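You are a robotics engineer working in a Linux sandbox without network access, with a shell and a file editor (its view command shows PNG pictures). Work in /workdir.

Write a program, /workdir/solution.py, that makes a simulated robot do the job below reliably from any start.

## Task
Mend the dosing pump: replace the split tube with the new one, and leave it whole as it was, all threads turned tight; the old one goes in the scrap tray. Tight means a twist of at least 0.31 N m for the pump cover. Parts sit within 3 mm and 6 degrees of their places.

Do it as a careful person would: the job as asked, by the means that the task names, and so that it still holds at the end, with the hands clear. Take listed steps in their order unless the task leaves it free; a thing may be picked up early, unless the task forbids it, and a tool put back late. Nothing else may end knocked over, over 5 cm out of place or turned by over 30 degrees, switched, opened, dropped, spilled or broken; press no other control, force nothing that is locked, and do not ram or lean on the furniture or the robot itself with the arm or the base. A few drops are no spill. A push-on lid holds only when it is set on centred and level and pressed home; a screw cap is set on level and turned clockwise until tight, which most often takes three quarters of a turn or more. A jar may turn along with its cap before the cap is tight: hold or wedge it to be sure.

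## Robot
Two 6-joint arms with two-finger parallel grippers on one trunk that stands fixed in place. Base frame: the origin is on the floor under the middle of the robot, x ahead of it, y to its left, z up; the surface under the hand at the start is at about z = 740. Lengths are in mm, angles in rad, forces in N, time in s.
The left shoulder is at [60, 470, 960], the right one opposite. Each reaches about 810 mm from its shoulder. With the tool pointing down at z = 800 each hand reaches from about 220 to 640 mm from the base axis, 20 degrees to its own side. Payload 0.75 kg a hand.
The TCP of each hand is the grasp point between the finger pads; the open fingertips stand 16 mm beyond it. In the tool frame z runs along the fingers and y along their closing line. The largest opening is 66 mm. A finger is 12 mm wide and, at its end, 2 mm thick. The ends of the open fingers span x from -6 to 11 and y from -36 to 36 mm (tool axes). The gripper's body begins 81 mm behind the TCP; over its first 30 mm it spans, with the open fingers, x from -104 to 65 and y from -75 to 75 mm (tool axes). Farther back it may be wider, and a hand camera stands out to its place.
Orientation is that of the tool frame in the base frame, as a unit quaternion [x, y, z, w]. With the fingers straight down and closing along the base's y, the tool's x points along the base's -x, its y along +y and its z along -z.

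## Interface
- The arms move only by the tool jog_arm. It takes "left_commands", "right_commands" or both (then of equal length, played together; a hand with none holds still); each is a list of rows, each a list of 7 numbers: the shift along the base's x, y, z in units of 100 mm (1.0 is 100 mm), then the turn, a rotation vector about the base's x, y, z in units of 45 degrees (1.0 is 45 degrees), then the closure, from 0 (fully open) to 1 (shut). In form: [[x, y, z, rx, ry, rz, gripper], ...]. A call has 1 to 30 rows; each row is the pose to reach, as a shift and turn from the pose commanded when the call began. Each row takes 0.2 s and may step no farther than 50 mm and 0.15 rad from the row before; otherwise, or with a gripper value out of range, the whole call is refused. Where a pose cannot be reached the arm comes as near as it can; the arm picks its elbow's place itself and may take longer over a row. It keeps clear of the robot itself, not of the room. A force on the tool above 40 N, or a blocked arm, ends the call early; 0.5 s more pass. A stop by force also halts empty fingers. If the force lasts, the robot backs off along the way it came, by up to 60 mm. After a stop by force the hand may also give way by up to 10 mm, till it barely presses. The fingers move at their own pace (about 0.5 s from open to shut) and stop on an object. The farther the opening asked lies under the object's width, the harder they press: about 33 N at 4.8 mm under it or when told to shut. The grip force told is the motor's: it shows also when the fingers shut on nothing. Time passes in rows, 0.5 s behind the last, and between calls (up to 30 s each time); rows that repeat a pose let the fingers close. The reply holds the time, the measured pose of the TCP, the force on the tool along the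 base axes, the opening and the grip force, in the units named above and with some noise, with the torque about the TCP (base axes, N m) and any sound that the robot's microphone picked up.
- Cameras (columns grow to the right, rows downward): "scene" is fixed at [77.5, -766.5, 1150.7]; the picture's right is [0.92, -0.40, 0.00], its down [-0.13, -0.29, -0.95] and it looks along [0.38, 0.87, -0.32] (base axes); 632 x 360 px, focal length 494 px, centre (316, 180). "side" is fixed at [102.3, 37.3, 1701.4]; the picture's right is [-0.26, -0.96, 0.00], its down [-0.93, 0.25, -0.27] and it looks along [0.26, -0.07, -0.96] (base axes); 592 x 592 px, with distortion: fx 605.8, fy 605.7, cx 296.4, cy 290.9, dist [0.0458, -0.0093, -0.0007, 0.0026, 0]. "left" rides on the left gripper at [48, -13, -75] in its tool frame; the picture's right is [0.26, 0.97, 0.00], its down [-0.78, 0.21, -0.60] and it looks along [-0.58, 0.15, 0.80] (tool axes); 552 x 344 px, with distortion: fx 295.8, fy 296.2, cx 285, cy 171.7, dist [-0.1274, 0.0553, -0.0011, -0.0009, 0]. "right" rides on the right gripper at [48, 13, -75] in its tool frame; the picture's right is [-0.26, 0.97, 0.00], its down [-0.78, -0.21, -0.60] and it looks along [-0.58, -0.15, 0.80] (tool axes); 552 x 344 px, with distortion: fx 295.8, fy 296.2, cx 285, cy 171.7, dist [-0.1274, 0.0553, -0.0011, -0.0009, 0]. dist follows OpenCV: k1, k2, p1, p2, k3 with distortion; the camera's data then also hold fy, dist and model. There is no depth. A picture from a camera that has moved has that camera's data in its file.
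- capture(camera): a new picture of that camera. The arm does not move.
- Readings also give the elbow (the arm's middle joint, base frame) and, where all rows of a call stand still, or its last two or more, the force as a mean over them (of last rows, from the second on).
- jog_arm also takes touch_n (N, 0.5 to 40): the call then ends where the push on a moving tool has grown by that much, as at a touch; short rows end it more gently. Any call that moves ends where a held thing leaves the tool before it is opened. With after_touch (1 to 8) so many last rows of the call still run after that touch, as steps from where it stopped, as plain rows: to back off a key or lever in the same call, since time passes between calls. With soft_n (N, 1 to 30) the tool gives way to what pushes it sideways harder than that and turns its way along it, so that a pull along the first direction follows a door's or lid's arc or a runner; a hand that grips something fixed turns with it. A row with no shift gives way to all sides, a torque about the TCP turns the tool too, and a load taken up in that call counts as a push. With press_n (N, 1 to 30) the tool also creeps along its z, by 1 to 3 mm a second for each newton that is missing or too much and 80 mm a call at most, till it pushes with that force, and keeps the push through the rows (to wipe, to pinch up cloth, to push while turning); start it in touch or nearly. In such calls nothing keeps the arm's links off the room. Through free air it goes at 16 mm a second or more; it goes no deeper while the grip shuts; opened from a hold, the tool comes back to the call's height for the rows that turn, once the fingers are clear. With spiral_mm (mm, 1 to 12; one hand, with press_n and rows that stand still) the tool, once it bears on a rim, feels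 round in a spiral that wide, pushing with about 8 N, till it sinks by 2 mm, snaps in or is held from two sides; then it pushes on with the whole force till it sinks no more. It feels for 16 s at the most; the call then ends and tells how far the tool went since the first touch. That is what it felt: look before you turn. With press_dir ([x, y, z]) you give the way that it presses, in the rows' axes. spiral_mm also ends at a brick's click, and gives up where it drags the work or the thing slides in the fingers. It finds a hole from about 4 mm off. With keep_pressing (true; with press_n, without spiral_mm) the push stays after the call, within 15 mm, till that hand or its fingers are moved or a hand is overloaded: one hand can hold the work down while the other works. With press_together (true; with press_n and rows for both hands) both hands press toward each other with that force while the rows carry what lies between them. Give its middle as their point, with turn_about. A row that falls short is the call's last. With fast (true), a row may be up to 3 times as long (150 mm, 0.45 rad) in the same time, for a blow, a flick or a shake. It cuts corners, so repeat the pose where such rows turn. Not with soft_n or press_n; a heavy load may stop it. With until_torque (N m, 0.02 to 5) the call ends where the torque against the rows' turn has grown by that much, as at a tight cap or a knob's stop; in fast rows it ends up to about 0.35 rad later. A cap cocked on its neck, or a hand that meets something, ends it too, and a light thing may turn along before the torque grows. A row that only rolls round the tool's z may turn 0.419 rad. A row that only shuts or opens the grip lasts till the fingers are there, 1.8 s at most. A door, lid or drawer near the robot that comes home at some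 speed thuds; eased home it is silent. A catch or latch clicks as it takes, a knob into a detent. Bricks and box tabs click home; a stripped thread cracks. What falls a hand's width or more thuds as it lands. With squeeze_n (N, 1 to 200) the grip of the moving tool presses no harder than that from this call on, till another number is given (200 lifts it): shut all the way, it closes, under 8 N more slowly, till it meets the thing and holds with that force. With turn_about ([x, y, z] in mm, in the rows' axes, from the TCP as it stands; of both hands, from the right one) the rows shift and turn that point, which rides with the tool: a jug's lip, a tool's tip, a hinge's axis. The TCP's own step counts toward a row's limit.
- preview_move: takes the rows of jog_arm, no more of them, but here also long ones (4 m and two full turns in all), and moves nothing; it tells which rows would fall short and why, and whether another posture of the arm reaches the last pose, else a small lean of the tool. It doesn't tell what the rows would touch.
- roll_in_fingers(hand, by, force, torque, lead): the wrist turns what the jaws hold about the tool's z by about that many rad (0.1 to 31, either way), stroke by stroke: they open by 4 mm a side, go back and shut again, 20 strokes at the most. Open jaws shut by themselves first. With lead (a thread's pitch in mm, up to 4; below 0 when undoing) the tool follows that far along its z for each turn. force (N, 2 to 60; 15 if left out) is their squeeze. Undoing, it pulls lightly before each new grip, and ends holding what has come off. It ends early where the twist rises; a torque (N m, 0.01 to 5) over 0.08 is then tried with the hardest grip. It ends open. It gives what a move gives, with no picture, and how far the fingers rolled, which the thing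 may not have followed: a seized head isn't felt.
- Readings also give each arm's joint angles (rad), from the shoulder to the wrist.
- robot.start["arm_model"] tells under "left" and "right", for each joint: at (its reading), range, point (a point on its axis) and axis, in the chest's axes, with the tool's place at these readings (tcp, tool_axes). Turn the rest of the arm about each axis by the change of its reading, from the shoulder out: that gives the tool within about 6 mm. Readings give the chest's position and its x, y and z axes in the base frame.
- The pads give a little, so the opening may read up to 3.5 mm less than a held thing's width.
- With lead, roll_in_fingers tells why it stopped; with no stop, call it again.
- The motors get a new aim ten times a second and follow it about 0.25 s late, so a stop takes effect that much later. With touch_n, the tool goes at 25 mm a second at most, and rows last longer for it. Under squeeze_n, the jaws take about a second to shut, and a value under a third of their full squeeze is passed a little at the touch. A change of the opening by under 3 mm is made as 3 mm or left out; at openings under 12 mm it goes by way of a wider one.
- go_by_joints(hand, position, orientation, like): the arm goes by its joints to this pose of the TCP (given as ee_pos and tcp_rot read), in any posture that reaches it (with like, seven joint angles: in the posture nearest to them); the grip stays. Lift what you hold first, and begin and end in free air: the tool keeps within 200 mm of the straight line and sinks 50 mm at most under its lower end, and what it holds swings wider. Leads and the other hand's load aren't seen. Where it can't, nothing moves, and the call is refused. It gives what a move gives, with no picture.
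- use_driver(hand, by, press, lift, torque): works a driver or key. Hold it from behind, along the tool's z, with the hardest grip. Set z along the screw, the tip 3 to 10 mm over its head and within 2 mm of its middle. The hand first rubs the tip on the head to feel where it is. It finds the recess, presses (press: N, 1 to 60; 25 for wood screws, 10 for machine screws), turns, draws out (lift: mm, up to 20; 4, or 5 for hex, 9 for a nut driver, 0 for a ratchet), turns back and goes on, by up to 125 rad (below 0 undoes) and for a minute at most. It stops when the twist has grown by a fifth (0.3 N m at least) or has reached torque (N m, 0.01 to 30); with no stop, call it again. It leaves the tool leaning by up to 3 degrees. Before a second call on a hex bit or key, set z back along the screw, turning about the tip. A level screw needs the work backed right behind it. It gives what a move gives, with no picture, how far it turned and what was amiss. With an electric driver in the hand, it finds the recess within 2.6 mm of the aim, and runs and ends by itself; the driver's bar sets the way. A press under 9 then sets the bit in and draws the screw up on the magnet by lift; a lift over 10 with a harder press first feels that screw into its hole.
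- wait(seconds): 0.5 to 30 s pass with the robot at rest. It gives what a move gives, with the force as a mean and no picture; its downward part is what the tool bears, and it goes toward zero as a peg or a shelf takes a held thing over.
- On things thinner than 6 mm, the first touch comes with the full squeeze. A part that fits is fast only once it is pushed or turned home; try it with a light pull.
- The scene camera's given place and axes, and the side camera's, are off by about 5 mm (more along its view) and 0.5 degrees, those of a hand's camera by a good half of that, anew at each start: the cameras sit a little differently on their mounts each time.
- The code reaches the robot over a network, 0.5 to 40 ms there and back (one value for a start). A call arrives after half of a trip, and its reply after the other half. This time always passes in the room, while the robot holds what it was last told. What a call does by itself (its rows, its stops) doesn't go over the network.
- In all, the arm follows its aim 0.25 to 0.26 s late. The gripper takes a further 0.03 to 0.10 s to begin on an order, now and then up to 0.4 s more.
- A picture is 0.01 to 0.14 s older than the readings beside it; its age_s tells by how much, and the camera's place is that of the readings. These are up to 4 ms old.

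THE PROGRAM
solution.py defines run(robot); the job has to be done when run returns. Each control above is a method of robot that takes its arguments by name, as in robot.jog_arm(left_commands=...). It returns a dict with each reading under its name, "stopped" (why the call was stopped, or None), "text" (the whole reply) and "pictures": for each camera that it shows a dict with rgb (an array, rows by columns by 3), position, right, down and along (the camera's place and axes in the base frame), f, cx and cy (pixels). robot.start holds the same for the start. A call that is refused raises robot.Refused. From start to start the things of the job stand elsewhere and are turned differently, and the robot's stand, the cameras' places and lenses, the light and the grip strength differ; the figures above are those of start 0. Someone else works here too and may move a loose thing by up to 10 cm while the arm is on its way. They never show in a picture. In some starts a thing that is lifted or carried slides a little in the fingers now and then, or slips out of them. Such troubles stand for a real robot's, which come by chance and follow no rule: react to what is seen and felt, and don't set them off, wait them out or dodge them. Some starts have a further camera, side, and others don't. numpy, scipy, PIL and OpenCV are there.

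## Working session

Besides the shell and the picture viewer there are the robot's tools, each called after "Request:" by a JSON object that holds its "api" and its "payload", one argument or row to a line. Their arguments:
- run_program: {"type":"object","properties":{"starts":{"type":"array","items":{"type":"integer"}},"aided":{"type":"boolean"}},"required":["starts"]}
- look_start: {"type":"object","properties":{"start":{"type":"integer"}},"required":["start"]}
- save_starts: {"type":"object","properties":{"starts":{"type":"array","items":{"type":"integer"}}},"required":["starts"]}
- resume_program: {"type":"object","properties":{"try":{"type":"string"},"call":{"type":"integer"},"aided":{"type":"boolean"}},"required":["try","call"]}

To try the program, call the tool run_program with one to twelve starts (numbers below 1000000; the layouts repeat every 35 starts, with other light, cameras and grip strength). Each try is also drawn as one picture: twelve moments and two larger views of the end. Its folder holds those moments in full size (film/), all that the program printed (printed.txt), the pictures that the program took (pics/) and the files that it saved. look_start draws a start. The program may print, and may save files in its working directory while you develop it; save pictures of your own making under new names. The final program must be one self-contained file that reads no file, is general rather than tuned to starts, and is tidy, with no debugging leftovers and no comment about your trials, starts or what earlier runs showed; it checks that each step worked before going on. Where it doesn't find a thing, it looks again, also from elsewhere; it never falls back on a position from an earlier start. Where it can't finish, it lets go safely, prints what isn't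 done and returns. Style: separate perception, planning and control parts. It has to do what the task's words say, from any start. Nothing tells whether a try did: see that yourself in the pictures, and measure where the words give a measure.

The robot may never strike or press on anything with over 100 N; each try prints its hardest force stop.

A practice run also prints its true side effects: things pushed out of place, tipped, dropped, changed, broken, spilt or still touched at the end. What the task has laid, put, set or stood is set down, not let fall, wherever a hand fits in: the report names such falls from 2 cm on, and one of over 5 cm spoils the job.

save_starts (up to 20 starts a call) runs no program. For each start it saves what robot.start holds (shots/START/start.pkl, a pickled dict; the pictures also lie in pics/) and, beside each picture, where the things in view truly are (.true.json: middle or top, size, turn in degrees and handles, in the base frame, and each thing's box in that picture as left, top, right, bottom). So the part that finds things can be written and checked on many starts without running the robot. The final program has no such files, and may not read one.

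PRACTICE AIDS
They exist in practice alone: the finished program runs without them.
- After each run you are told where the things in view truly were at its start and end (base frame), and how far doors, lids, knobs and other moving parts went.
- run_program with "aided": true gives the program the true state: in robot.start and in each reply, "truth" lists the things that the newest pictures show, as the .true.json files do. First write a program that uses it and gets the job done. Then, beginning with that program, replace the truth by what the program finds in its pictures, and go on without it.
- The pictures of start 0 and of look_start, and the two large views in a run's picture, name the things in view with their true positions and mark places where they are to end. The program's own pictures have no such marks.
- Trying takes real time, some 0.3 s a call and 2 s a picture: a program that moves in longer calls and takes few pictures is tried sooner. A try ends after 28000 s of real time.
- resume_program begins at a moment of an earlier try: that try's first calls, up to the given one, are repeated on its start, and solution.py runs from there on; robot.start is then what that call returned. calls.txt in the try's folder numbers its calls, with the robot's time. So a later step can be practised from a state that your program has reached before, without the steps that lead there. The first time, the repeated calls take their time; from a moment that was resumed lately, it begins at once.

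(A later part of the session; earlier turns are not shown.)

```bash
cd /workdir && cat src/3_planning.py src/4_control.py
```

```text
# =============================================================================
# Planning
# =============================================================================

WRIST = 199.7           # from the TCP back to the middle of the wrist
SPAN_LIMIT = 600.0      # from the shoulder to the wrist, with the elbow still bent
ROLL_LIMIT = 2.95

Choice = namedtuple("Choice", "arm hold half_turn")


def wrist_of(tool):
    return tool[:3, 3] - WRIST * tool[:3, 2]


class Kinematics:
    """The joints of one arm."""

    def __init__(self, start, side):
        model = start["arm_model"][side]
        self.used = [index for index, axis in enumerate(model["axis"]) if np.any(axis)]
        self.zero, self.ranges = np.array(model["at"])[self.used], np.array(model["range"])[self.used]
        self.points = np.array(model["point"])[self.used] + start["chest position"]
        self.axes = unit(np.array(model["axis"])[self.used])
        self.tool = pose(np.add(model["tcp"], start["chest position"]),
                         Rotation.from_matrix(np.transpose(model["tool_axes"])).as_matrix())
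        self.shoulder = self.points[1]
        self.outward = np.sign(self.shoulder[1])

    def chain(self, joints):
        """The tool's pose, and each joint's axis with a point on it."""
        m, axes, points = np.eye(4), [], []
        for point, axis, rotation in zip(self.points, self.axes, turn(self.axes * (joints - self.zero)[:, None])):
            axes.append(m[:3, :3] @ axis)
            points.append(apply(m, point))
            m = m @ pose(point - rotation @ point, rotation)
        return m @ self.tool, np.array(axes), np.array(points)

    def forward(self, joints):
        return self.chain(joints)[0]

    def refine(self, goal, joints):
        """The joint angles for a pose near that of the given ones."""
        for _ in range(40):
            tool, axes, points = self.chain(joints)
            error = np.r_[goal[:3, 3] - tool[:3, 3], WRIST * rotvec(goal @ inverse(tool))]
            jacobian = np.c_[np.cross(axes, tool[:3, 3] - points), WRIST * axes].T
            step = np.linalg.solve(jacobian.T @ jacobian + 2 * np.eye(6), jacobian.T @ error)
            joints = joints + step / max(1, np.abs(step).max() / 0.3)
            joints[2] = max(joints[2], 0.24)
            if np.abs(step).max() < 5e-5:
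                break
        return joints

    def solve(self, goal, joints):
        for waypoint in self.path(self.forward(joints), goal, 200, 0.8):
            joints = self.refine(waypoint, joints)
        return joints

    def sag(self, joints):
        """How far the arm's weight bends each joint away from its command."""
        tool, _, points = self.chain(joints)
        outward = unit((wrist_of(tool) - self.shoulder) * (1, 1, 0))
        to_tool, to_wrist = (tool[:3, 3] - points) @ outward, (wrist_of(tool) - points) @ outward
        return -1e-3 * ((0, 0.03, 0.018, 0, 0, 0) * to_wrist + (0, 0.01, 0.01, 0, 0.03, 0) * to_tool
                        + (0, 0, 0, 0, 2, 0))

    def lean_and_yaw(self, tool):
        """The tool's lean, and its yaw counted so that no path leads through the roll joint's stop."""
        lean, yaw = lean_and_yaw(tool @ pose(rotation=TOOL_DOWN))
        x, y, _ = wrist_of(tool) - self.shoulder
        heading = np.arctan2(y, x)
        return lean, heading + wrap(yaw - heading)

    def path(self, start, goal, step=30, angle=0.12):
        """Poses that lead the wrist along a straight line."""
        (lean, yaw), (last_lean, last_yaw) = self.lean_and_yaw(start), self.lean_and_yaw(goal)
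        way, tipping = wrist_of(goal) - wrist_of(start), length(last_lean - lean)
        count = int(max((length(way) + WRIST * tipping) / step, (tipping + abs(last_yaw - yaw)) / angle)) + 1
        poses = []
        for t in np.linspace(0, 1, count + 1)[1:]:
            tool = aim((0, 0, 0), yaw + t * (last_yaw - yaw), lean + t * (last_lean - lean))
            poses.append(moved(tool, wrist_of(start) + t * way - wrist_of(tool)))
        return poses

    def roll_of(self, joints):
        """The last joint's angle, counted clockwise from above."""
        return joints[5] * np.sign(self.axes[5] @ self.tool[:3, 2])

    def span(self, tool):
        return length(wrist_of(tool) - self.shoulder)

    def within_reach(self, tool):
        """The pose, leaning outward by as little as lets the arm reach it."""
        axis = unit(np.cross(tool[:3, 3] - self.shoulder, (0, 0, 1)))
        for _ in range(200):
            if self.span(tool) <= SPAN_LIMIT:
                break
            tool = pivoted(tool, 0.004 * axis, tool[:3, 3])
        return tool

    def allows(self, tool):
        tool = self.within_reach(tool)
        joints = self.solve(tool, self.zero)
        margin = np.minimum(joints - self.ranges[:, 0], self.ranges[:, 1] - joints)
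        return margin.min() > 0.2 and length(self.forward(joints)[:3, 3] - tool[:3, 3]) < 1


def hand_clearance(scene, part, tool):
    """How near the opened hand comes to the table and to everything but the part."""
    points = apply(tool, hand_points(part.opening))
    return min([points[:, 2].min() - TABLE_Z] + [
        other.shape.clearance(apply(inverse(m), points))
        for other, m in scene.poses.items() if other is not part and other not in scene.mounted])


def awkwardness(arm, scene, part, tool):
    """A cost for an arm that is stretched or folded, and for a hand that has no room."""
    span = arm.kinematics.span(moved(tool, (0, 0, 30)))
    crowding = max(2 - hand_clearance(scene, part, tool), 0)
    return (max(span - 550, 310 - span, 0) / 30) ** 2 + span / 2000 + 2 * crowding


def plan_hold(arms, scene, part, target=None, former=None):
    """The arm, and the tool's pose in the part's frame, that take a part where it is and bring it to a target.

    The tool may lean about its closing line to gain reach or room, best with the camera on the upper side.
    A twofold part may be taken for its half turn. A former choice stands unless another is clearly better.
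    """
    halves = (0, np.pi) if part.twofold and target is not None and not scene.is_on_pump(part) else (0,)
    options = []
    for arm, half, yaw, lean in product(arms, halves, part.grips, np.radians(np.arange(-25, 50, 5))):
        hold = aim(part.handle, yaw) @ pose(rotation=turn((0, lean, 0)))
        tools = [scene.poses[part] @ lifted(0, half) @ hold] + ([] if target is None else [target @ hold])
        if max(map(arm.kinematics.span, tools)) < SPAN_LIMIT + 15:
            cost = (lean / (0.35 if lean > 0 else 0.18)) ** 2 + sum(awkwardness(arm, scene, part, m) for m in tools)
            cost -= former is not None and arm is former.arm and not half and np.allclose(hold, former.hold)
            options.append((cost, tools, Choice(arm, hold, half)))
    for _, tools, choice in sorted(options, key=lambda option: option[0]):
        if all(map(choice.arm.kinematics.allows, tools)):
            return choice
    raise Setback(f"no hand can move the {part.name}")


def plan_spot(arm, scene, room, radius, spare=0.0):
    """A free place on the near part of the table for a round thing, if possible leaving room for a spare radius."""
    span = length(table_grid(TABLE_Z + 40 + WRIST) - arm.kinematics.shoulder)
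    ahead = TABLE_GRID[..., 0] - scene.poses[SCRAP_TRAY][0, 3]
    allowed = (span > 250) & (span < 550) & (ahead > -112) & (ahead < 15) & (room > 15)
    places, room = TABLE_GRID[allowed][::3], room[allowed][::3]
    if not (room > radius - 6).any():
        return None
    left_over = np.minimum(room, length(places[:, None] - places) - radius).max(1) - spare
    margin = np.minimum(np.minimum(room - radius, np.maximum(left_over, 0)), 25)
    return places[np.argmax(margin - 0.03 * length(places - scene.poses[PUMP][:2, 3]) - 0.03 * ahead[allowed][::3])]


def plan_parking(arm, scene, part, place):
    """A held part's pose at a place, turned so that the hand keeps toward the robot and the pump."""
    options, grip = [], yaw_of(inverse(arm.load_pose) @ pose(rotation=TOOL_DOWN))
    for yaw in np.radians((0, 90, 180, 270)):
        target = upright((*place, TABLE_Z - part.foot), yaw - grip)
        tool = arm.tool_for(target)
        extent = (apply(tool, GRIPPER_BODY)[:, :2] * (1, arm.kinematics.outward)).max(0).sum()
        options.append((awkwardness(arm, scene, part, tool) + extent / 30 + 50 * (not arm.kinematics.allows(tool)), target))
    return min(options, key=lambda option: option[0])[1]


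def plan_way_in(part, hold):
    """The poses in the pump's frame that lead a part into its place; it is lined up at the first.

    The tube's block has little room between its guides. It goes in with one end low, slides
    against the guide on that side, and only then comes level. The cover's thread is a little
    short of a full turn, so it is set on slightly ahead.
    """
    if part is ROTOR:
        return [lifted(23), lifted(12), lifted(-4)]
    if part is COVER:
        return [lifted(10, -0.12), lifted(0, -0.12)]
    high = np.sign(hold[0, 0])
    tipped = pivoted(lifted(0, 0.03 * high), (0, -0.12 * high, 0), part.handle * (1, 1, 0))
    return [moved(tipped, (0, 0, 14)), moved(tipped, (0, 0, 5.5)), moved(tipped, (-6 * high, 0, 5.5)),
            pose((-4 * high, 0, -1)), lifted(-2)]


def plan_wing_grip(arm, cover, direction):
    """The tool's pose on the cover's wing that leaves the wrist the longest turn (1: to undo)."""
    tools = [arm.kinematics.within_reach(cover @ aim(COVER.handle, yaw)) for yaw in COVER.grips]
    rolls = [arm.kinematics.roll_of(arm.kinematics.solve(tool, arm.kinematics.zero)) for tool in tools]
    return tools[np.argmax([direction * roll if abs(roll) < ROLL_LIMIT else -np.inf for roll in rolls])]


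def plan_undo_stroke(wound, stroke):
    """How far to undo the cover in one grip, given how far it is wound on and how far the wrist goes.

    A loose cover that is let go catches its thread again and then jams if turned further back.
    So the last stroke leads from well inside the thread to beyond its end.
    """
    if wound < 0.2:
        return 0.0
    return wound + 0.6 if stroke > wound + 0.6 else min(stroke, wound - 1.2)


def plan_views(arms, near):
    """Arms and tool poses that look down on the table, those with the best view of a point first."""
    spots = [np.array(spot) for spot in product((230, 330, 430), range(-480, 481, 120))]
    spots.sort(key=lambda spot: length((spot + (90, 0) - near[:2]) * (1.5, 1)))
    views = []
    for x, y in spots:
        arm = min(arms, key=lambda arm: arm.kinematics.span(aim((x, y, 1000))))
        if 250 < arm.kinematics.span(aim((x, y, 1000))) - 60:
            views.append((arm, arm.kinematics.within_reach(aim((x, y, 1000)))))
    return views


# =============================================================================
# Control
# =============================================================================

# How far a joint's command can lead the joint before its friction gives way.
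PLAY = np.array([3.5, 12.5, 7.5, 1.5, 1.5, 5.0]) / 1000
STIFFNESS = 1.7         # N for each mm that the command lies below the hand
FRICTION = 8.0          # N: an upward force beyond this is more than the joints' friction
ROWS_PER_CALL = 26


class Link:
    """The robot and its latest readings."""

    def __init__(self, robot):
        self.robot, self.readings = robot, dict(robot.start)

    def call(self, name, **arguments):
        try:
            reply = getattr(self.robot, name)(**arguments)
        except self.robot.Refused as refusal:
            raise Setback(f"the robot refused a call ({refusal})") from refusal
        self.readings.update(reply)
        return reply


class Arm:
    """One arm with its gripper and camera.

    The joints sag and stick, so moves are planned on the joints' commands with both allowed for.
    """

    def __init__(self, link, side):
        self.link, self.side = link, side
        self.kinematics = Kinematics(link.readings, side)
        self.reading_errors = np.zeros(6)
        self.closure = 0.0
        self.load = self.load_pose = None
        self.assume_command(np.zeros(6))
        data = link.readings["pictures"][side]
        axes = Rotation.from_matrix(np.transpose([data["right"], data["down"], data["along"]]))
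        nominal = inverse(self.pose) @ pose(data["position"], axes.as_matrix())
        self.mount = calibrate_mount(data, nominal, self.opening)

    # ---- readings

    def reading(self, name):
        return self.link.readings[f"{self.side}_{name}"]

    @property
    def joints(self):
        return np.array(self.reading("joint angles"))[self.kinematics.used]

    @property
    def opening(self):
        return self.reading("width")

    @property
    def pose(self):
        read = pose(self.reading("ee_pos"), Rotation.from_quat(self.reading("tcp_rot")).as_matrix())
        forward = self.kinematics.forward
        return forward(self.joints + self.reading_errors) @ inverse(forward(self.joints)) @ read

    @property
    def rolled(self):
        return self.kinematics.roll_of(self.joints)

    @property
    def push(self):
        """The force with which the hand bears down, friction included."""
        return self.reading("ft_force")[2]

    @property
    def twist(self):
        """The torque against a clockwise roll, friction included."""
        return -self.pose[:3, 2] @ self.reading("moment")

    def look(self):
        data = self.link.call("capture", camera=self.side)["pictures"][self.side]
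        tool = inverse(self.mount)
        fingers = placed_fingers(BLADES, tool, self.opening) + placed_fingers(KNUCKLES, tool, self.opening)
        return Picture(data, self.pose @ self.mount, fingers)

    def level(self, seen, height):
        """Corrects the joints' readings by a thing that stands level at a known height.

        Returns what that does to the poses seen from here.
        """
        before = self.pose
        _, axes, points = self.kinematics.chain(self.joints + self.reading_errors)
        jacobian = np.c_[axes[:, :2], np.cross(axes, seen[:3, 3] - points)[:, 2]].T
        error = np.r_[-lean_and_yaw(seen)[0][:2], height - seen[2, 3]] + jacobian @ self.reading_errors
        gain = np.square((0, 0.01, 0.01, 0.03, 0.03, 0))[:, None] * jacobian.T
        noise = np.diag(np.square((0.002, 0.002, 1.5)))
        self.reading_errors = gain @ np.linalg.solve(jacobian @ gain + noise, error)
        return self.pose @ inverse(before)

    # ---- commands

    def assume_command(self, slack):
        """Reckons the commanded pose from the readings and from how far the command leads each joint."""
        self.slack = slack
        self.command = self.kinematics.forward(self.joints + self.kinematics.sag(self.joints) + slack)

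    def commanded_joints(self):
        return self.kinematics.refine(self.command, self.joints)

    def strain(self):
        return self.commanded_joints() - self.joints - self.kinematics.sag(self.joints)

    def send(self, commands, rest=1, **options):
        """Plays commanded poses, the last one some rows longer; returns why it stopped early, if it did."""
        commands = commands + commands[-1:] * rest
        for first in range(0, len(commands), ROWS_PER_CALL):
            batch, strain = commands[first:first + ROWS_PER_CALL], self.strain()
            rows = [np.r_[(m[:3, 3] - self.command[:3, 3]) / 100, rotvec(m @ inverse(self.command)) / (np.pi / 4),
                          self.closure].tolist() for m in batch]
            stopped = self.link.call("jog_arm", **{f"{self.side}_commands": rows}, **options)["stopped"]
            if stopped:
                self.assume_command(np.zeros(6))
            else:
                self.command = batch[-1]
                self.slack = np.clip(self.slack + self.strain() - strain, -PLAY, PLAY)
            if self.load and self.opening < self.load.width / 2:
                name, self.load = self.load.name, None
                raise Setback(f"the {name} slipped out of the fingers")
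            if stopped:
                return stopped
        return None

    def go(self, goal, **options):
        """One move to a pose, which ends within a few millimetres of it."""
        kinematics, joints = self.kinematics, self.joints
        actual = joints + self.reading_errors
        change = kinematics.solve(goal @ inverse(self.pose) @ kinematics.forward(actual), actual) - actual
        taut = self.commanded_joints() + np.where(np.abs(change) > 0.0009, np.sign(change) * PLAY - self.slack, 0)
        start = kinematics.forward(taut)
        end = kinematics.forward(taut + change + kinematics.sag(joints + change) - kinematics.sag(joints))
        return self.send([start] + kinematics.path(start, end), **options)

    def travel(self, goal):
        """A move through free air."""
        stopped = self.go(self.kinematics.within_reach(goal))
        self.assume_command(self.slack)
        if stopped:
            raise Setback(f"the {self.side} arm was {stopped}")

    def rise(self, height):
        self.travel(moved(self.pose, (0, 0, height)))

    def settle(self, goal, tolerance, tries=5):
        """Repeats the move till the readings agree with the goal, or the hand bears on something."""
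        goal = self.kinematics.within_reach(goal)
        for _ in range(tries):
            shift, angle = goal[:3, 3] - self.pose[:3, 3], rotvec(goal @ inverse(self.pose))
            if max(length(shift[:2]), abs(shift[2]) / 2, 80 * length(angle)) < tolerance:
                return
            if self.go(goal):
                raise Setback(f"the {self.side} hand met something")
            if self.push > 1.5 * FRICTION:
                return self.relax()

    def press(self, force):
        """Bears down with about a force."""
        for _ in range(4):
            if self.push > force - 3 or self.send([moved(self.command, (0, 0, (self.push - force) / STIFFNESS))]):
                return

    def relax(self):
        """Stops pressing on whatever the hand bears on."""
        if self.push > FRICTION:
            self.send([moved(self.command, (0, 0, (self.push - 3) / STIFFNESS))])

    def lower(self, height):
        """Goes straight down till it bears on something, which is expected with the TCP at a height.

        The joints' friction can feel like a touch, so an early one counts only if the hand is held up.
        """
        for _ in range(6):
            before = self.pose[2, 3]
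            self.go(moved(self.pose, (0, 0, -7)))
            if self.pose[2, 3] > before - 2.5:
                self.relax()
                break
            depths = np.arange(5, max(self.pose[2, 3] - height + 30, 10), 5)
            self.send([moved(self.command, (0, 0, -depth)) for depth in depths], touch_n=6)
            if self.pose[2, 3] < height + 7:
                break

    def roll(self, angle, pitch=0.0, step=0.14, **options):
        """Turns the tool about its own axis, counter-clockwise from above, along a thread of that pitch."""
        angles = np.linspace(0, angle, int(abs(angle) / step) + 2)[1:]
        return self.send([self.command @ lifted(-pitch * a / (2 * np.pi), -a) for a in angles], **options)

    def open(self, width=FULL_OPENING):
        self.load = None
        if abs(self.opening - width) > 2:
            self.closure = 1 - width / FULL_OPENING
            self.send([self.command], rest=3)

    def close_on(self, part, part_pose):
        """Shuts the fingers; tells whether they hold the part."""
        self.closure = 1.0
        self.send([self.command], rest=4)
        if abs(self.opening - part.width) < 3:
            self.load, self.load_pose = part, part.clamped(inverse(self.pose) @ part_pose)
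        return self.load is part

    def assume_load_level(self):
        """Pressed on something level, a held thing pivots in the fingers and lies flat."""
        load, closing = self.pose @ self.load_pose, self.pose[:3, 1]
        flat_load = pivoted(load, -closing * (lean_and_yaw(load)[0] @ closing), apply(load, self.load.middle))
        self.load_pose = inverse(self.pose) @ flat_load

    def tool_for(self, load_target):
        return load_target @ inverse(self.load_pose)
```

```bash
cd /workdir && cat src/5_job.py
```

```text
# =============================================================================
# The job
# =============================================================================

LOOKOUT = pose((25, 0, -65))    # from a grip back to where the camera sees the whole part
HOVER = pose((0, 0, -24))       # from a grip back to where the fingers are just clear
SEATING_FORCE = {NEW_TUBE: 12, ROTOR: 25, COVER: 6}
TWIST = 0.45                    # N m beyond the wrist's friction; tight is 0.31


class Job:
    def __init__(self, robot):
        link = Link(robot)
        self.arms = [Arm(link, side) for side in ("left", "right")]
        self.scene = Scene()
        self.arm = None
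        self.choices = {}
        self.wound = THREAD_TURN    # how far the cover is screwed on

    # ---- getting about

    def rest(self, arm):
        if arm.pose[2, 3] < 930:
            arm.rise(950 - arm.pose[2, 3])
        arm.travel(aim((300, arm.kinematics.outward * 350, 1030)))

    def use(self, arm):
        """Makes an arm the working one; the other keeps out of its way."""
        if arm is not self.arm:
            self.rest(next(other for other in self.arms if other is not arm))
            self.arm = arm
        if not arm.load:
            arm.open()

    def arms_by_reach(self, part):
        """Both arms, first the one that is nearer to a part."""
        above = aim(self.scene.poses[part][:3, 3])
        return sorted(self.arms, key=lambda arm: arm.kinematics.span(above) - 12 * (arm is self.arm))

    def move(self, goal):
        """Takes the working hand up, over everything known, and down to a pose."""
        arm = self.arm
        if self.scene.poses:
            hanging = 20 + (arm.load.handle[2] - arm.load.foot if arm.load else 16)
            safe = self.scene.top(without=arm.load) + hanging
            if arm.pose[2, 3] < safe - 5:
                arm.rise(safe - arm.pose[2, 3])
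            if goal[2, 3] < safe - 5:
                arm.travel(moved(goal, (0, 0, safe - goal[2, 3])))
        arm.travel(goal)

    # ---- looking

    def look(self):
        """A picture from the working hand; what it holds is measured anew in it."""
        arm, picture = self.arm, self.arm.look()
        if arm.load:
            self.scene.put(arm.load, arm.pose @ arm.load_pose)
            self.scene.refine_held(picture, arm.load, arm.pose)
            arm.load_pose = inverse(arm.pose) @ self.scene.poses[arm.load]
        return picture

    def locate(self, part, near=None):
        """Looks over the table from one place after another till a part is found."""
        near = self.scene.poses[part][:3, 3] if near is None else near
        for arm, view in plan_views([self.arm] if self.arm and self.arm.load else self.arms, near)[:12]:
            self.use(arm)
            self.move(view)
            if self.scene.find(self.look(), part):
                return
        raise Setback(f"the {part.name} is not to be seen")

    def look_from(self, view, part):
        """Brings the camera to a pose in a part's frame and measures the part from there."""
        arm = self.arm
        for _ in range(4):
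            before = self.scene.poses[part]
            self.use(arm)
            self.move(before @ view)
            picture = self.look()
            if not self.scene.find(picture, part):
                self.locate(part)
            elif length(apply(before, part.middle) - apply(self.scene.poses[part], part.middle)) < 25:
                return picture
        raise Setback(f"the {part.name} does not stay in view")

    def view_pump(self, view):
        """Measures the pump from a pose in its frame, and levels the working arm by it."""
        picture = self.look_from(view, PUMP)
        correction = self.arm.level(self.scene.poses[PUMP], PUMP_Z)
        self.scene.put(PUMP, correction @ self.scene.poses[PUMP])
        picture.camera = correction @ picture.camera
        return picture

    def view_room(self, arm):
        """Maps the free table on an arm's side, and looks out for the tall pack there."""
        scene, outward = self.scene, arm.kinematics.outward
        self.use(arm)
        for ahead, aside in ((-125, 360), (-165, 280)):
            self.move(aim((scene.poses[SCRAP_TRAY][0, 3] + ahead, scene.poses[PUMP][1, 3] + aside * outward, 1040)))
            picture = self.look()
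            scene.accept(PACK, scene.fits_anywhere(picture, PACK), share=0.85)
        return scene.room(picture)

    def offset_in_pump(self, part):
        """Looks at a part and at the pump below it; returns the part's pose in the pump's frame."""
        picture = self.look()
        if not (self.scene.refine_pump(picture) if self.arm.load else self.scene.find(picture, PUMP)):
            raise Setback("the pump is not where it was")
        if not (part is self.arm.load or self.scene.find(picture, part)):
            raise Setback(f"the {part.name} is not where it was")
        return self.scene.in_pump(part)

    def view_cover(self, direction):
        """Measures the cover on the pump from above the grip for a turn, and how far it has truly turned."""
        scene, expected = self.scene, self.scene.in_pump(COVER)
        self.use(self.arms_by_reach(PUMP)[0])
        grip = plan_wing_grip(self.arm, scene.poses[COVER], direction)
        picture = self.view_pump(inverse(scene.poses[PUMP]) @ grip @ LOOKOUT)
        if not scene.find_cover_on_pump(picture, THREAD_START * np.clip(1 - self.wound / THREAD_TURN, 0, 1)):
            raise Setback("the cover is not on the pump")
        self.wound -= wrap(yaw_of(scene.in_pump(COVER)) - yaw_of(expected))

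    # ---- handling

    def grasp(self, part, hold):
        """Closes the last few centimetres on a part and grips it."""
        arm, poses = self.arm, self.scene.poses
        arm.open(part.opening)
        hover = poses[part] @ hold @ HOVER
        arm.settle(hover, 2.0, tries=3)
        if length(arm.pose[:3, 3] - hover[:3, 3]) > 15:
            raise Setback(f"the hand is held off the {part.name}")
        if not self.scene.refine(self.look(), part):
            raise Setback(f"the {part.name} is not where it was")
        arm.settle(poses[part] @ hold, 1.0, tries=4)
        if not arm.close_on(part, poses[part]):
            raise Setback(f"the fingers missed the {part.name}")

    def choose_hold(self, part, target):
        """Picks the arm and the hold for a part; with no target the working arm stays."""
        arms = [self.arm] if target is None else self.arms
        choice = self.choices[part] = plan_hold(arms, self.scene, part, target, self.choices.get(part))
        self.scene.put(part, self.scene.poses[part] @ lifted(0, choice.half_turn))
        self.use(choice.arm)
        return choice.hold

    def take(self, part, target=None):
        """Grips a part in a way that suits its target."""
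        scene = self.scene
        for _ in range(4):
            hold = self.choose_hold(part, target)
            before = scene.poses[part]
            if part in scene.mounted:
                picture = self.view_pump(scene.in_pump(part) @ hold @ LOOKOUT)
                scene.unmount(part)
                if not scene.find(picture, part):
                    continue
            else:
                self.look_from(hold @ LOOKOUT, part)
            change = inverse(before) @ scene.poses[part]
            if length(change[:3, 3]) < 25 and length(rotvec(change)) < 0.2:
                return self.grasp(part, hold)
        raise Setback(f"the {part.name} keeps moving")

    def release(self):
        arm = self.arm
        self.scene.put(arm.load, arm.pose @ arm.load_pose)
        arm.open(arm.load.opening)
        arm.rise(30)

    def set_down(self, target):
        """Sets the held part down by touch; tells whether its place was free."""
        arm = self.arm
        height = arm.tool_for(target)[2, 3]
        arm.go(arm.tool_for(moved(target, (0, 0, 27))))
        arm.lower(height)
        if arm.pose[2, 3] > height + 14:
            return False
        self.release()
        return True

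    def put_aside(self, part, room, spare=0.0):
        for _ in range(3):
            place = plan_spot(self.arm, self.scene, room, part.radius, spare)
            if place is None:
                break
            room = np.minimum(room, length(TABLE_GRID - place) - part.radius)
            target = plan_parking(self.arm, self.scene, part, place)
            self.move(self.arm.tool_for(moved(target, (0, 0, 50))))
            self.look()
            if self.set_down(target):
                return
        raise Setback(f"there is no place for the {part.name}")

    def shed(self, tube):
        """The rollers pinch the tube, so it rises with the rotor.

        Just clear of the shaft the rotor is tipped and twisted; the ring then holds the tube back, and it drops.
        """
        arm, scene = self.arm, self.scene
        scene.unmount(tube)
        sense = np.sign(arm.rolled)
        arm.settle(self.tool_at(lifted(23)), 1.2, tries=3)
        for attempt in range(4):
            tipped = pose((0, 0, 23), turn((0.13 + 0.03 * attempt, 0, 0)))
            arm.settle(self.tool_at(tipped), 1.5, tries=2)
            for angle in (0.55 * sense, -0.3 * sense, 0):
                arm.go(arm.kinematics.within_reach(self.tool_at(tipped @ lifted(0, angle))))
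            if not scene.hangs_on_rotor(self.look(), tube):
                return arm.go(moved(arm.pose, (0, 0, 20)))
        raise Setback(f"the {tube.name} sticks to the rotor")

    def tool_at(self, offset):
        """The tool's pose that brings the held part to a pose in the pump's frame."""
        return self.arm.tool_for(self.scene.poses[PUMP] @ offset)

    def lower_into_pump(self, part):
        """Lines the held part up over its place and lowers it; starts again where it catches."""
        arm = self.arm
        self.move(self.tool_at(lifted(48)))
        self.offset_in_pump(part)
        arm.settle(self.tool_at(lifted(35)), 1.5, tries=2)
        self.offset_in_pump(part)
        for _ in range(5):
            gate, *way = plan_way_in(part, inverse(arm.load_pose))
            for _ in range(3):
                arm.settle(self.tool_at(gate), 0.7, tries=4)
                if fits(part, inverse(gate) @ self.offset_in_pump(part), 3, slack=1):
                    break
            for offset in way:
                arm.go(self.tool_at(offset))
                if arm.push > FRICTION and arm.pose[2, 3] > self.tool_at(offset)[2, 3] + 9:
                    break
            else:
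                arm.press(SEATING_FORCE[part])
            if part is COVER:
                arm.assume_load_level()
            if sits(part, self.offset_in_pump(part)):
                return arm.relax()
        raise Setback(f"the {part.name} does not go into its place")

    def centre_in_place(self, part):
        """Shifts and turns the held part within the play that it has in its place."""
        for _ in range(2):
            offset = self.scene.in_pump(part)
            if is_centred(part, offset, 1.3, 2.0):
                return
            self.arm.go(self.tool_at(lifted(offset[2, 3])))
            self.offset_in_pump(part)

    def install(self, part):
        """Puts a part in its place, and takes it again if letting go has shifted it."""
        scene = self.scene
        scene.unmount(part)
        for _ in range(3):
            if self.arm.load is not part:
                self.view_pump(self.choose_hold(part, scene.poses[PUMP]) @ LOOKOUT)
                self.take(part, scene.poses[PUMP])
            if not (scene.is_on_pump(part) and sits(part, self.offset_in_pump(part))):
                self.lower_into_pump(part)
            self.centre_in_place(part)
            hold = inverse(self.arm.load_pose)
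            self.release()
            self.arm.open()
            self.arm.travel(scene.poses[part] @ hold @ LOOKOUT)
            offset = self.offset_in_pump(part)
            if not sits(part, offset, doubt=1.2):
                raise Setback(f"the {part.name} does not sit in its place")
            if is_centred(part, offset, 2.0, 3.5):
                break
        scene.mounted.append(part)

    def grip_wing(self, direction):
        """Grips the cover for a turn (1: to undo); returns how far the wrist can then go."""
        arm, cover = self.arm, self.scene.poses[COVER]
        self.grasp(COVER, inverse(cover) @ plan_wing_grip(arm, cover, direction))
        return ROLL_LIMIT + direction * arm.rolled

    def turn_cover(self, angle, **options):
        """Turns the gripped cover under a light push; tells whether the turn was stopped."""
        arm, start = self.arm, self.arm.rolled
        arm.send([moved(arm.command, (0, 0, -4))])
        stopped = arm.roll(angle, PITCH, **options)
        self.wound += arm.rolled - start
        arm.assume_load_level()
        return bool(stopped)

    def lift_cover(self):
        """Tries the gripped cover with a light pull; tells whether it came off."""
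        arm, low = self.arm, self.arm.pose
        self.scene.unmount(COVER)
        self.wound = max(self.wound, 1.0)
        for _ in range(3):
            if arm.pose[2, 3] < low[2, 3] + 14 and arm.push > -1.5 * FRICTION:
                arm.go(arm.kinematics.within_reach(moved(low, (0, 0, 20))))
        if self.offset_in_pump(COVER)[2, 3] > THREAD_START + 6:
            self.wound = 0.0
            return True
        arm.settle(low, 2.0, tries=3)
        return False

    def unscrew_cover(self):
        """Undoes the cover, and ends with it in the fingers."""
        for _ in range(7):
            self.view_cover(1)
            angle = plan_undo_stroke(self.wound, self.grip_wing(1))
            limit = 1.2 if self.wound > 0.9 * THREAD_TURN else 0.4
            jammed = angle > 0 and self.turn_cover(angle, until_torque=limit)
            self.arm.relax()
            if (jammed or self.wound < 0.2) and self.lift_cover():
                return
            self.release()
        raise Setback("the cover does not come off")

    def pull_tight(self, friction):
        """Builds up the twist in small steps; tells whether the cover stands it without turning on."""
        firm = 0
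        for _ in range(14):
            self.arm.roll(-0.018, rest=2)
            twist = self.arm.twist - friction
            firm += twist > 0.8 * TWIST
            if twist > TWIST or firm == 4:
                return True
        return False

    # ---- the steps

    def survey(self):
        poses = self.scene.poses
        self.locate(PUMP, near=np.array([430, 0]))
        for arm in sorted(self.arms, key=lambda arm: arm is not self.arm):
            self.use(arm)
            x, y, _ = poses[PUMP][:3, 3]
            self.view_pump(inverse(poses[PUMP]) @ aim((x - 70, y + 95 * arm.kinematics.outward, 980)))
        for part, side in ((SCRAP_TRAY, -1), (NEW_TUBE, 1)):
            self.locate(part, near=apply(poses[PUMP], (-150 * side, -30, 0)))

    def remove_cover(self):
        room = self.view_room(self.arms_by_reach(COVER)[0])
        if self.scene.is_on_pump(COVER):
            self.unscrew_cover()
        else:
            self.take(COVER)
        self.put_aside(COVER, room, spare=ROTOR.radius)

    def remove_rotor(self, tube=OLD_TUBE):
        for arm in self.arms_by_reach(ROTOR):
            room = self.view_room(arm)
            if plan_spot(arm, self.scene, room, ROTOR.radius + 4) is not None:
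                break
        self.take(ROTOR)
        if self.scene.is_on_pump(ROTOR):
            self.shed(tube)
        self.put_aside(ROTOR, room)

    def scrap_old_tube(self):
        poses = self.scene.poses

        def target():
            return facing(poses[SCRAP_TRAY], poses[OLD_TUBE]) @ pose((0, 29, 4))

        self.take(OLD_TUBE, target())
        self.arm.go(moved(self.arm.pose, (0, 0, 30)))
        self.look_from(inverse(poses[SCRAP_TRAY]) @ self.arm.tool_for(moved(target(), (0, 0, 110))), SCRAP_TRAY)
        self.arm.travel(self.arm.tool_for(moved(target(), (0, 0, 45))))
        if not self.set_down(target()):
            raise Setback("the split tube does not go into the scrap tray")
        picture = self.look_from(inverse(poses[SCRAP_TRAY]) @ moved(self.arm.pose, (0, 0, 80)), SCRAP_TRAY)
        if not (self.scene.find(picture, OLD_TUBE) and self.scene.is_scrapped(OLD_TUBE)):
            raise Setback("the split tube does not lie in the scrap tray")

    def fit_rotor(self):
        """Fits the rotor; where that has dislodged the tube, both are done again."""
        if NEW_TUBE not in self.scene.mounted:
            if self.scene.is_on_pump(ROTOR):
                self.remove_rotor(NEW_TUBE)
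            self.install(NEW_TUBE)
        self.install(ROTOR)
        self.scene.unmount(NEW_TUBE)
        if not (self.scene.refine(self.look(), NEW_TUBE) and sits(NEW_TUBE, self.scene.in_pump(NEW_TUBE), doubt=4)):
            raise Setback("the new tube has left its place")
        self.scene.mounted.append(NEW_TUBE)

    def close_cover(self):
        if COVER not in self.scene.mounted:
            if self.scene.is_on_pump(COVER):
                self.unscrew_cover()
            self.wound = 0.0
            self.install(COVER)
        tight = False
        for _ in range(6):
            self.view_cover(-1)
            self.arm.roll(-0.1, rest=2)
            friction = np.clip(self.arm.twist, 0.05, 0.3)
            tight = self.turn_cover(-self.grip_wing(-1), step=0.08, until_torque=0.3) and self.pull_tight(friction)
            self.arm.relax()
            self.release()
            if tight or self.wound > 1.6 * THREAD_TURN:
                break
        if not (tight and self.wound > 0.6 * THREAD_TURN):
            self.scene.unmount(COVER)
            self.wound = min(self.wound, THREAD_TURN)
            raise Setback("the cover does not run on its thread")

    # ---- running

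    def let_go(self):
        """Frees the working hand without letting anything fall."""
        arm = self.arm
        if arm and arm.load:
            arm.relax()
            arm.lower(TABLE_Z + arm.load.handle[2] - arm.load.foot)
            self.release()
        elif arm:
            arm.open(min(max(arm.opening, 34), FULL_OPENING))
            arm.rise(30)

    def attempt(self, step):
        for _ in range(4):
            try:
                step()
                return True
            except Setback as setback:
                print(f"Setback: {setback}.")
                try:
                    self.let_go()
                except Setback as further:
                    print(f"Setback: {further}.")
        return False

    def run(self):
        steps = [("find the parts", self.survey),
                 ("take the cover off", self.remove_cover),
                 ("take the rotor out", self.remove_rotor),
                 ("put the split tube in the scrap tray", self.scrap_old_tube),
                 ("fit the new tube", lambda: self.install(NEW_TUBE)),
                 ("fit the rotor", self.fit_rotor),
                 ("screw the cover on tight", self.close_cover)]
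        while steps and self.attempt(steps[0][1]):
            print(f"Done: {steps.pop(0)[0]}.")
        for name, _ in steps:
            print(f"Not done: {name}.")
        if self.arm:
            self.attempt(lambda: self.rest(self.arm))


def fits(part, offset, height, slack):
    """Whether a part's pose in the pump's frame is centred, level and no higher than given."""
    aside = max(length(offset[:2, 3]), abs(apply(offset, part.handle * (1, 1, 0))[0]))
    return aside < slack and offset[2, 3] < height and tilt_of(offset) < np.radians(1.5 * slack)


def sits(part, offset, doubt=0.0):
    """Whether a part is seen down in its place; the cover lies loose on its thread."""
    height = THREAD_START + 2.4 if part is COVER else 3.2
    return fits(part, offset, height + doubt, slack=2.4 + doubt / 2)


def is_centred(part, offset, aside, degrees):
    """Whether a part that sits in its place is near the middle of its play; the cover has none."""
    return part is COVER or length(offset[:2, 3]) < aside and abs(yaw_of(offset)) < np.radians(degrees)


def run(robot):
    Job(robot).run()
```

Request:
{"api": "run_program", "payload": {
  "starts": [25],
  "aided": true
}}

```text
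start 25: the program ran to its end; ended at 466 s after 302 calls; force stops 0; side effects: none; picture: runs/024_start25/film.png
truly, at the start (base frame, mm): dosing pump middle [392.0, -18.0, 789.0], turned -99.0 degrees; new tube middle [337.0, 109.0, 760.0], turned -88.0 degrees; pump rotor middle [407.0, -20.0, 825.0], turned -99.0 degrees; pump cover middle [407.0, -20.0, 849.0], turned -99.0 degrees; split tube middle [380.0, -16.0, 822.0], turned -99.0 degrees; scrap tray top [407.0, -197.0, 749.0], turned -88.0 degrees; scrap tray middle [407.0, -197.0, 760.0], turned -88.0 degrees; service tray middle [411.0, -48.0, 748.0], turned -88.0 degrees; blue coupling middle [361.0, -391.0, 748.0], turned 0.0 degrees; red coupling middle [447.0, -381.0, 748.0], turned 0.0 degrees; detergent pack middle [565.0, -404.0, 822.0], turned -90.0 degrees
truly, at the end (base frame, mm): dosing pump middle [395.0, -20.0, 789.0], turned -101.0 degrees; new tube middle [383.0, -17.0, 822.0], turned -101.0 degrees; pump rotor middle [409.0, -23.0, 827.0], turned -103.0 degrees; pump cover middle [410.0, -22.0, 850.0], turned -106.0 degrees; split tube middle [405.0, -199.0, 764.0], turned -88.0 degrees; scrap tray top [407.0, -196.0, 749.0], turned -88.0 degrees; blue coupling middle [361.0, -391.0, 748.0], turned 0.0 degrees; red coupling middle [447.0, -381.0, 748.0], turned 0.0 degrees; red coupling middle [318.0, -501.0, 748.0], turned 0.0 degrees; scrap tray middle [407.0, -196.0, 760.0], turned -88.0 degrees; detergent pack middle [565.0, -404.0, 822.0], turned -90.0 degrees; black plug middle [275.0, -533.0, 748.0], turned -180.0 degrees; blue coupling middle [404.0, -551.0, 748.0], turned 0.0 degrees; rinse aid pack middle [565.0, -505.0, 822.0], turned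 -90.0 degrees; blue hose middle [362.0, -625.0, 744.0]; red hose middle [447.0, -615.0, 744.0]
END 302 calls 466.2 s; cpu 18 new tubeT(-0 -0 0|t0 y-0) rotorT(1 0 2|t3 y-2)
```

```bash
cd /workdir && cat lg.sh; ./lg.sh 024_start25 | tail -90
```

```text
#!/bin/bash
# lg.sh run [grep -v pattern]
grep -v "${2:-settle\|level\|   fit}" /workdir/runs/$1/dev.txt | sed 's/STOP stopped in row \([0-9]*\).*as much as was asked.*/STOP row \1/; s/-0\.0/0.0/g' | cut -c1-165
mounts [array([ 46.34, -10.18, -71.86]), array([ 45.52,  11.38, -71.68])]
   anywhere3 pump 0.85/381 c0.52 (399.7 -26.5 805.9|-2.5 1.8 -94.5) T(406.8 -20.3 807|t0 y-99)
   anywhere8 pump T(406.8 -20.3 807|t0 y-99)
   anywhere10 scrap tray 0.81/237 c0.67 (419.4 -192.6 739.3|-0.4 0.9 -86.2) 0.81/238 c0.67 (419.3 -192.6 739.4|-0.3 0.9 93.8) T(407 -197 745|t0 y-88)
   anywhere13 new tube 0.98/149 c0.91 (365.6 118.7 748.2|0.6 0.1 -82.9) 0.97/151 c0.91 (365.8 118.7 747.5|0.0 0.0 -82.8) T(364.1 109.9 745|t0 y-88)
Done: find the parts.
   anywhere21 pump 0.72/544 c0.28 (409.2 -19.5 807.7|0.3 -0.9 -96.7) T(406.8 -20.3 807|t0 y-99)
[30] close_on r (403.6 -17.4 874.8|0.5 -0.4 -97.0) s577 F 9 12 0 M 0.08 0.19 0.02 tw0.02 w 11.2
[33] roll r (408.1 -21.4 878.7|1.4 -0.9 -166.1) s574 F -7 -11 -8 M 0.0 0.04 -0.2 tw-0.20 w 11.2
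[49] close_on r (404.7 -22.4 873.2|-0.2 -0.2 14.0) s576 F 1 2 -2 M 0.01 0.07 -0.14 tw-0.14 w 11.2
[51] roll r (406.0 -23.4 876.0|0.0 0.4 117.0) s577 F -5 -7 -2 M 0.08 -0.11 0.07 tw0.07 w 11.2
[53] rel cover (-4.8 1.3 34.5|0.2 0.5 33.5) T(-4 2 34|t1 y34) 0.91 0.94 0.75 F -10 -14 -2
   spot [ 309. -333.] room 52
[60] STOP row 3
[60] lower r (304.8 -334.7 783.6|-0.9 2.5 179.7) s289 F 0 -1 -3 M 0.15 -0.29 0.02 tw0.02 w 11.2
Done: take the cover off.
   spot [ 405. -312.] room 38
   plan rotor right (0.0 0.0 37.0|-3.1 9.5 18.0)  [549]
[79] close_on r (404.3 -24.2 843.7|9.6 2.1 -78.1) s548 F -6 -9 1 M 0.16 -0.14 0.09 tw0.12 w 20.5
      hung 0.28/307 c0.16 (0.7 -2.5 24.9|5.5 1.8 -2.1)
      hung 0.90/221 c0.33 (0.9 1.9 0.9|1.4 -1.2 -0.2)
   hangs False rotor (0.4 -1.2 24.4|7.5 -0.3 0.2) T(1 -4 25|t8 y-1) tube T(1 1 0|t0 y-1)
   spot [ 405. -312.] room 38
[97] STOP stopped in row 5 (right hand): the force on the tool changed
[97] lower r (396.5 -314.8 776.7|0.2 -9.7 -177.4) s340 F 0 0 0 M 0.15 -0.24 0.01 tw0.01 w 20.5
Done: take the rotor out.
   plan split tube right (0.0 -71.8 26.0|0.0 0.0 0.0)  [536, 422]
[112] close_on r (334.8 -12.5 833.9|-0.2 -0.1 -98.1) s539 F 0 2 0 M 0.18 0.09 0.06 tw0.06 w 14.1
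   anywhere117 scrap tray T(407 -196 745|t0 y-88)
   anywhere120 scrap tray T(407 -196 745|t0 y-88)
   anywhere123 scrap tray T(407 -196 745|t0 y-88)
   anywhere126 scrap tray T(407 -196 745|t0 y-88)
[133] STOP stopped in row 6 (right hand): the force on the tool changed
[133] lower r (355.4 -200.5 782.7|-4.8 0.4 -86.1) s412 F -1 -1 -1 M 0.2 -0.25 0.01 tw0.01 w 14.1
Done: put the split tube in the scrap tray.
   plan new tube left (0.0 -71.8 26.0|0.0 -5.0 180.0)  [414, 546]
   plan new tube left (0.0 -71.8 26.0|0.0 -5.0 180.0)  [414, 540]
[155] close_on l (295.0 113.7 770.6|-5.1 -1.0 96.9) s410 F 1 -2 0 M 0.05 0.13 0.01 tw0.00 w 14.1
[159] rel new tube (2.2 -0.6 44.6|0.1 -3.4 -0.5) T(2 -1 44|t3 y-1) 0.90 0.95 F 1 -1 4
[162] rel new tube (1.1 -1.5 32.5|-0.1 0.4 -0.2) T(1 -1 32|t1 y-0) 0.87 0.90 F 8 -12 -1
[166] rel new tube (-0.6 0.4 15.1|0.1 -6.9 2.1) T(-2 1 15|t7 y2) 0.85 0.83 F 9 -13 -3
[171] press l (341.5 -2.1 835.9|-1.7 0.1 85.4) s549 F -9 13 9 M 0.02 0.22 0.01 tw0.02 w 14.1
[172] rel new tube (-0.3 -2.1 0.8|0.4 0.6 -0.5) T(-1 -2 0|t0 y-0) 0.88 0.85 F -9 13 9
[175] rel new tube (0.2 -1.5 0.6|0.3 0.1 -0.1) T(0 -1 0|t0 y-0) 0.85 0.87 F -10 12 7
[177] rel new tube (0.8 -0.8 0.9|0.2 0.3 0.0) T(0 -1 0|t0 y-0) 0.86 0.80 F -12 14 7
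[182] rel new tube (0.4 -0.4 0.9|-0.2 -0.2 0.4) T(1 -1 0|t0 y-0) 0.90 0.96 0.98 F -9 16 -2
Done: fit the new tube.
   plan rotor right (0.0 0.0 37.0|-3.1 9.5 18.0)  [343, 564]
   plan rotor right (0.0 0.0 37.0|-3.1 9.5 18.0)  [343, 548]
[202] close_on r (396.8 -317.3 775.6|-0.5 -9.6 -179.9) s340 F -1 -2 3 M 0.05 0.07 0.0 tw0.01 w 20.5
[207] rel rotor (-0.6 0.6 42.1|-0.1 -0.1 2.7) T(-0 0 42|t1 y1) 0.88 0.71 F 2 1 4
[209] rel rotor (-0.7 0.1 32.2|-0.2 0.0 0.2) T(-0 0 32|t0 y-1) 0.87 0.73 F 8 9 -1
[214] rel rotor (0.2 -1.4 22.7|-0.2 -0.1 0.3) T(1 -2 23|t0 y-1) 0.86 0.73 F 8 10 -2
[216] rel rotor (0.6 0.6 23.0|0.3 0.0 0.7) T(1 0 23|t1 y-1) 0.85 0.75 F 6 9 -2
[221] press r (405.2 -23.3 846.3|10.6 1.2 -83.0) s545 F -7 -10 23 M -0.42 0.42 0.09 tw-0.17 w 20.2
[222] rel rotor (-0.3 -0.1 3.2|-0.6 2.2 0.0) T(1 0 2|t2 y-2) 0.90 0.57 F -7 -10 23
[228] rel rotor (0.2 -0.1 2.3|0.2 0.2 -3.0) T(1 0 2|t2 y-2) 0.75 0.88 0.93 F -1 -2 -4
Done: fit the rotor.
   plan cover right (0.0 0.0 63.0|0.0 10.0 0.0)  [318, 547]
   plan cover right (0.0 0.0 63.0|0.0 10.0 0.0)  [318, 548]
[244] close_on r (301.7 -334.6 785.7|0.0 9.9 -0.7) s308 F 4 1 0 M 0.11 0.07 0.07 tw0.09 w 11.2
[248] rel cover (-2.1 1.0 46.5|0.2 0.3 0.1) T(-2 1 46|t0 y-0) 0.89 0.88 0.63 F 8 12 0
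[251] rel cover (2.2 -2.1 30.8|-0.5 -0.5 0.3) T(2 -2 30|t1 y-0) 0.88 0.89 0.63 F -9 -11 -2
[256] rel cover (0.6 0.2 8.7|0.1 -0.1 -6.9) T(1 0 8|t1 y-7) 0.93 0.93 0.69 F 8 10 -3
[257] press r (406.2 -20.9 875.2|9.5 -2.9 -104.3) s546 F 5 7 7 M -0.38 0.21 0.06 tw0.07 w 11.2
[258] rel cover (0.0 0.2 3.9|0.3 0.2 -6.9) T(-0 0 4|t0 y-7) 0.92 0.96 0.66 F 5 7 7
[263] rel cover (0.0 0.0 5.4|0.1 0.1 -7.2) T(-0 0 4|t0 y-7) 0.75 1.00 1.00 F -11 -13 -3
[267] roll r (400.3 -44.6 942.0|-0.4 0.2 70.0) s575 F 5 6 -1 M 0.07 -0.13 0.09 tw0.09 w 65.9
[272] close_on r (405.2 -23.6 871.8|-0.1 0.1 75.9) s575 F 4 4 4 M -0.14 0.15 -0.1 tw-0.10 w 11.2
[275] roll r (406.4 -20.1 869.6|0.4 -0.6 -116.0) s575 F 7 8 8 M -0.25 0.24 0.21 tw0.21 w 11.2
[283] roll r (391.9 -42.7 936.7|-0.2 -0.3 58.9) s569 F 4 5 -2 M 0.04 -0.15 0.11 tw0.11 w 65.9
[293] close_on r (405.5 -20.6 871.4|0.3 -0.3 64.1) s576 F 12 15 -1 M -0.2 0.22 -0.11 tw-0.11 w 11.2
[296] STOP stopped in row 15 (right hand): the torque grew by the amount asked; the commanded pose is now the measured one
[296] roll r (404.0 -22.5 869.6|-0.1 0.1 -114.4) s575 F -1 -2 -1 M 0.17 0.0 0.1 tw0.10 w 13.4
[297] roll r (404.0 -22.5 869.6|-0.1 0.1 -114.4) s575 F 0 -2 0 M 0.12 0.05 0.5 tw0.50 w 13.4
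[298] roll r (404.0 -22.5 869.6|-0.1 0.1 -115.2) s575 F -9 -14 1 M 0.29 0.08 0.72 tw0.72 w 13.4
Done: screw the cover on tight.
END 302 calls 466.2 s; cpu 18 new tubeT(-0 -0 0|t0 y-0) rotorT(1 0 2|t3 y-2)
```

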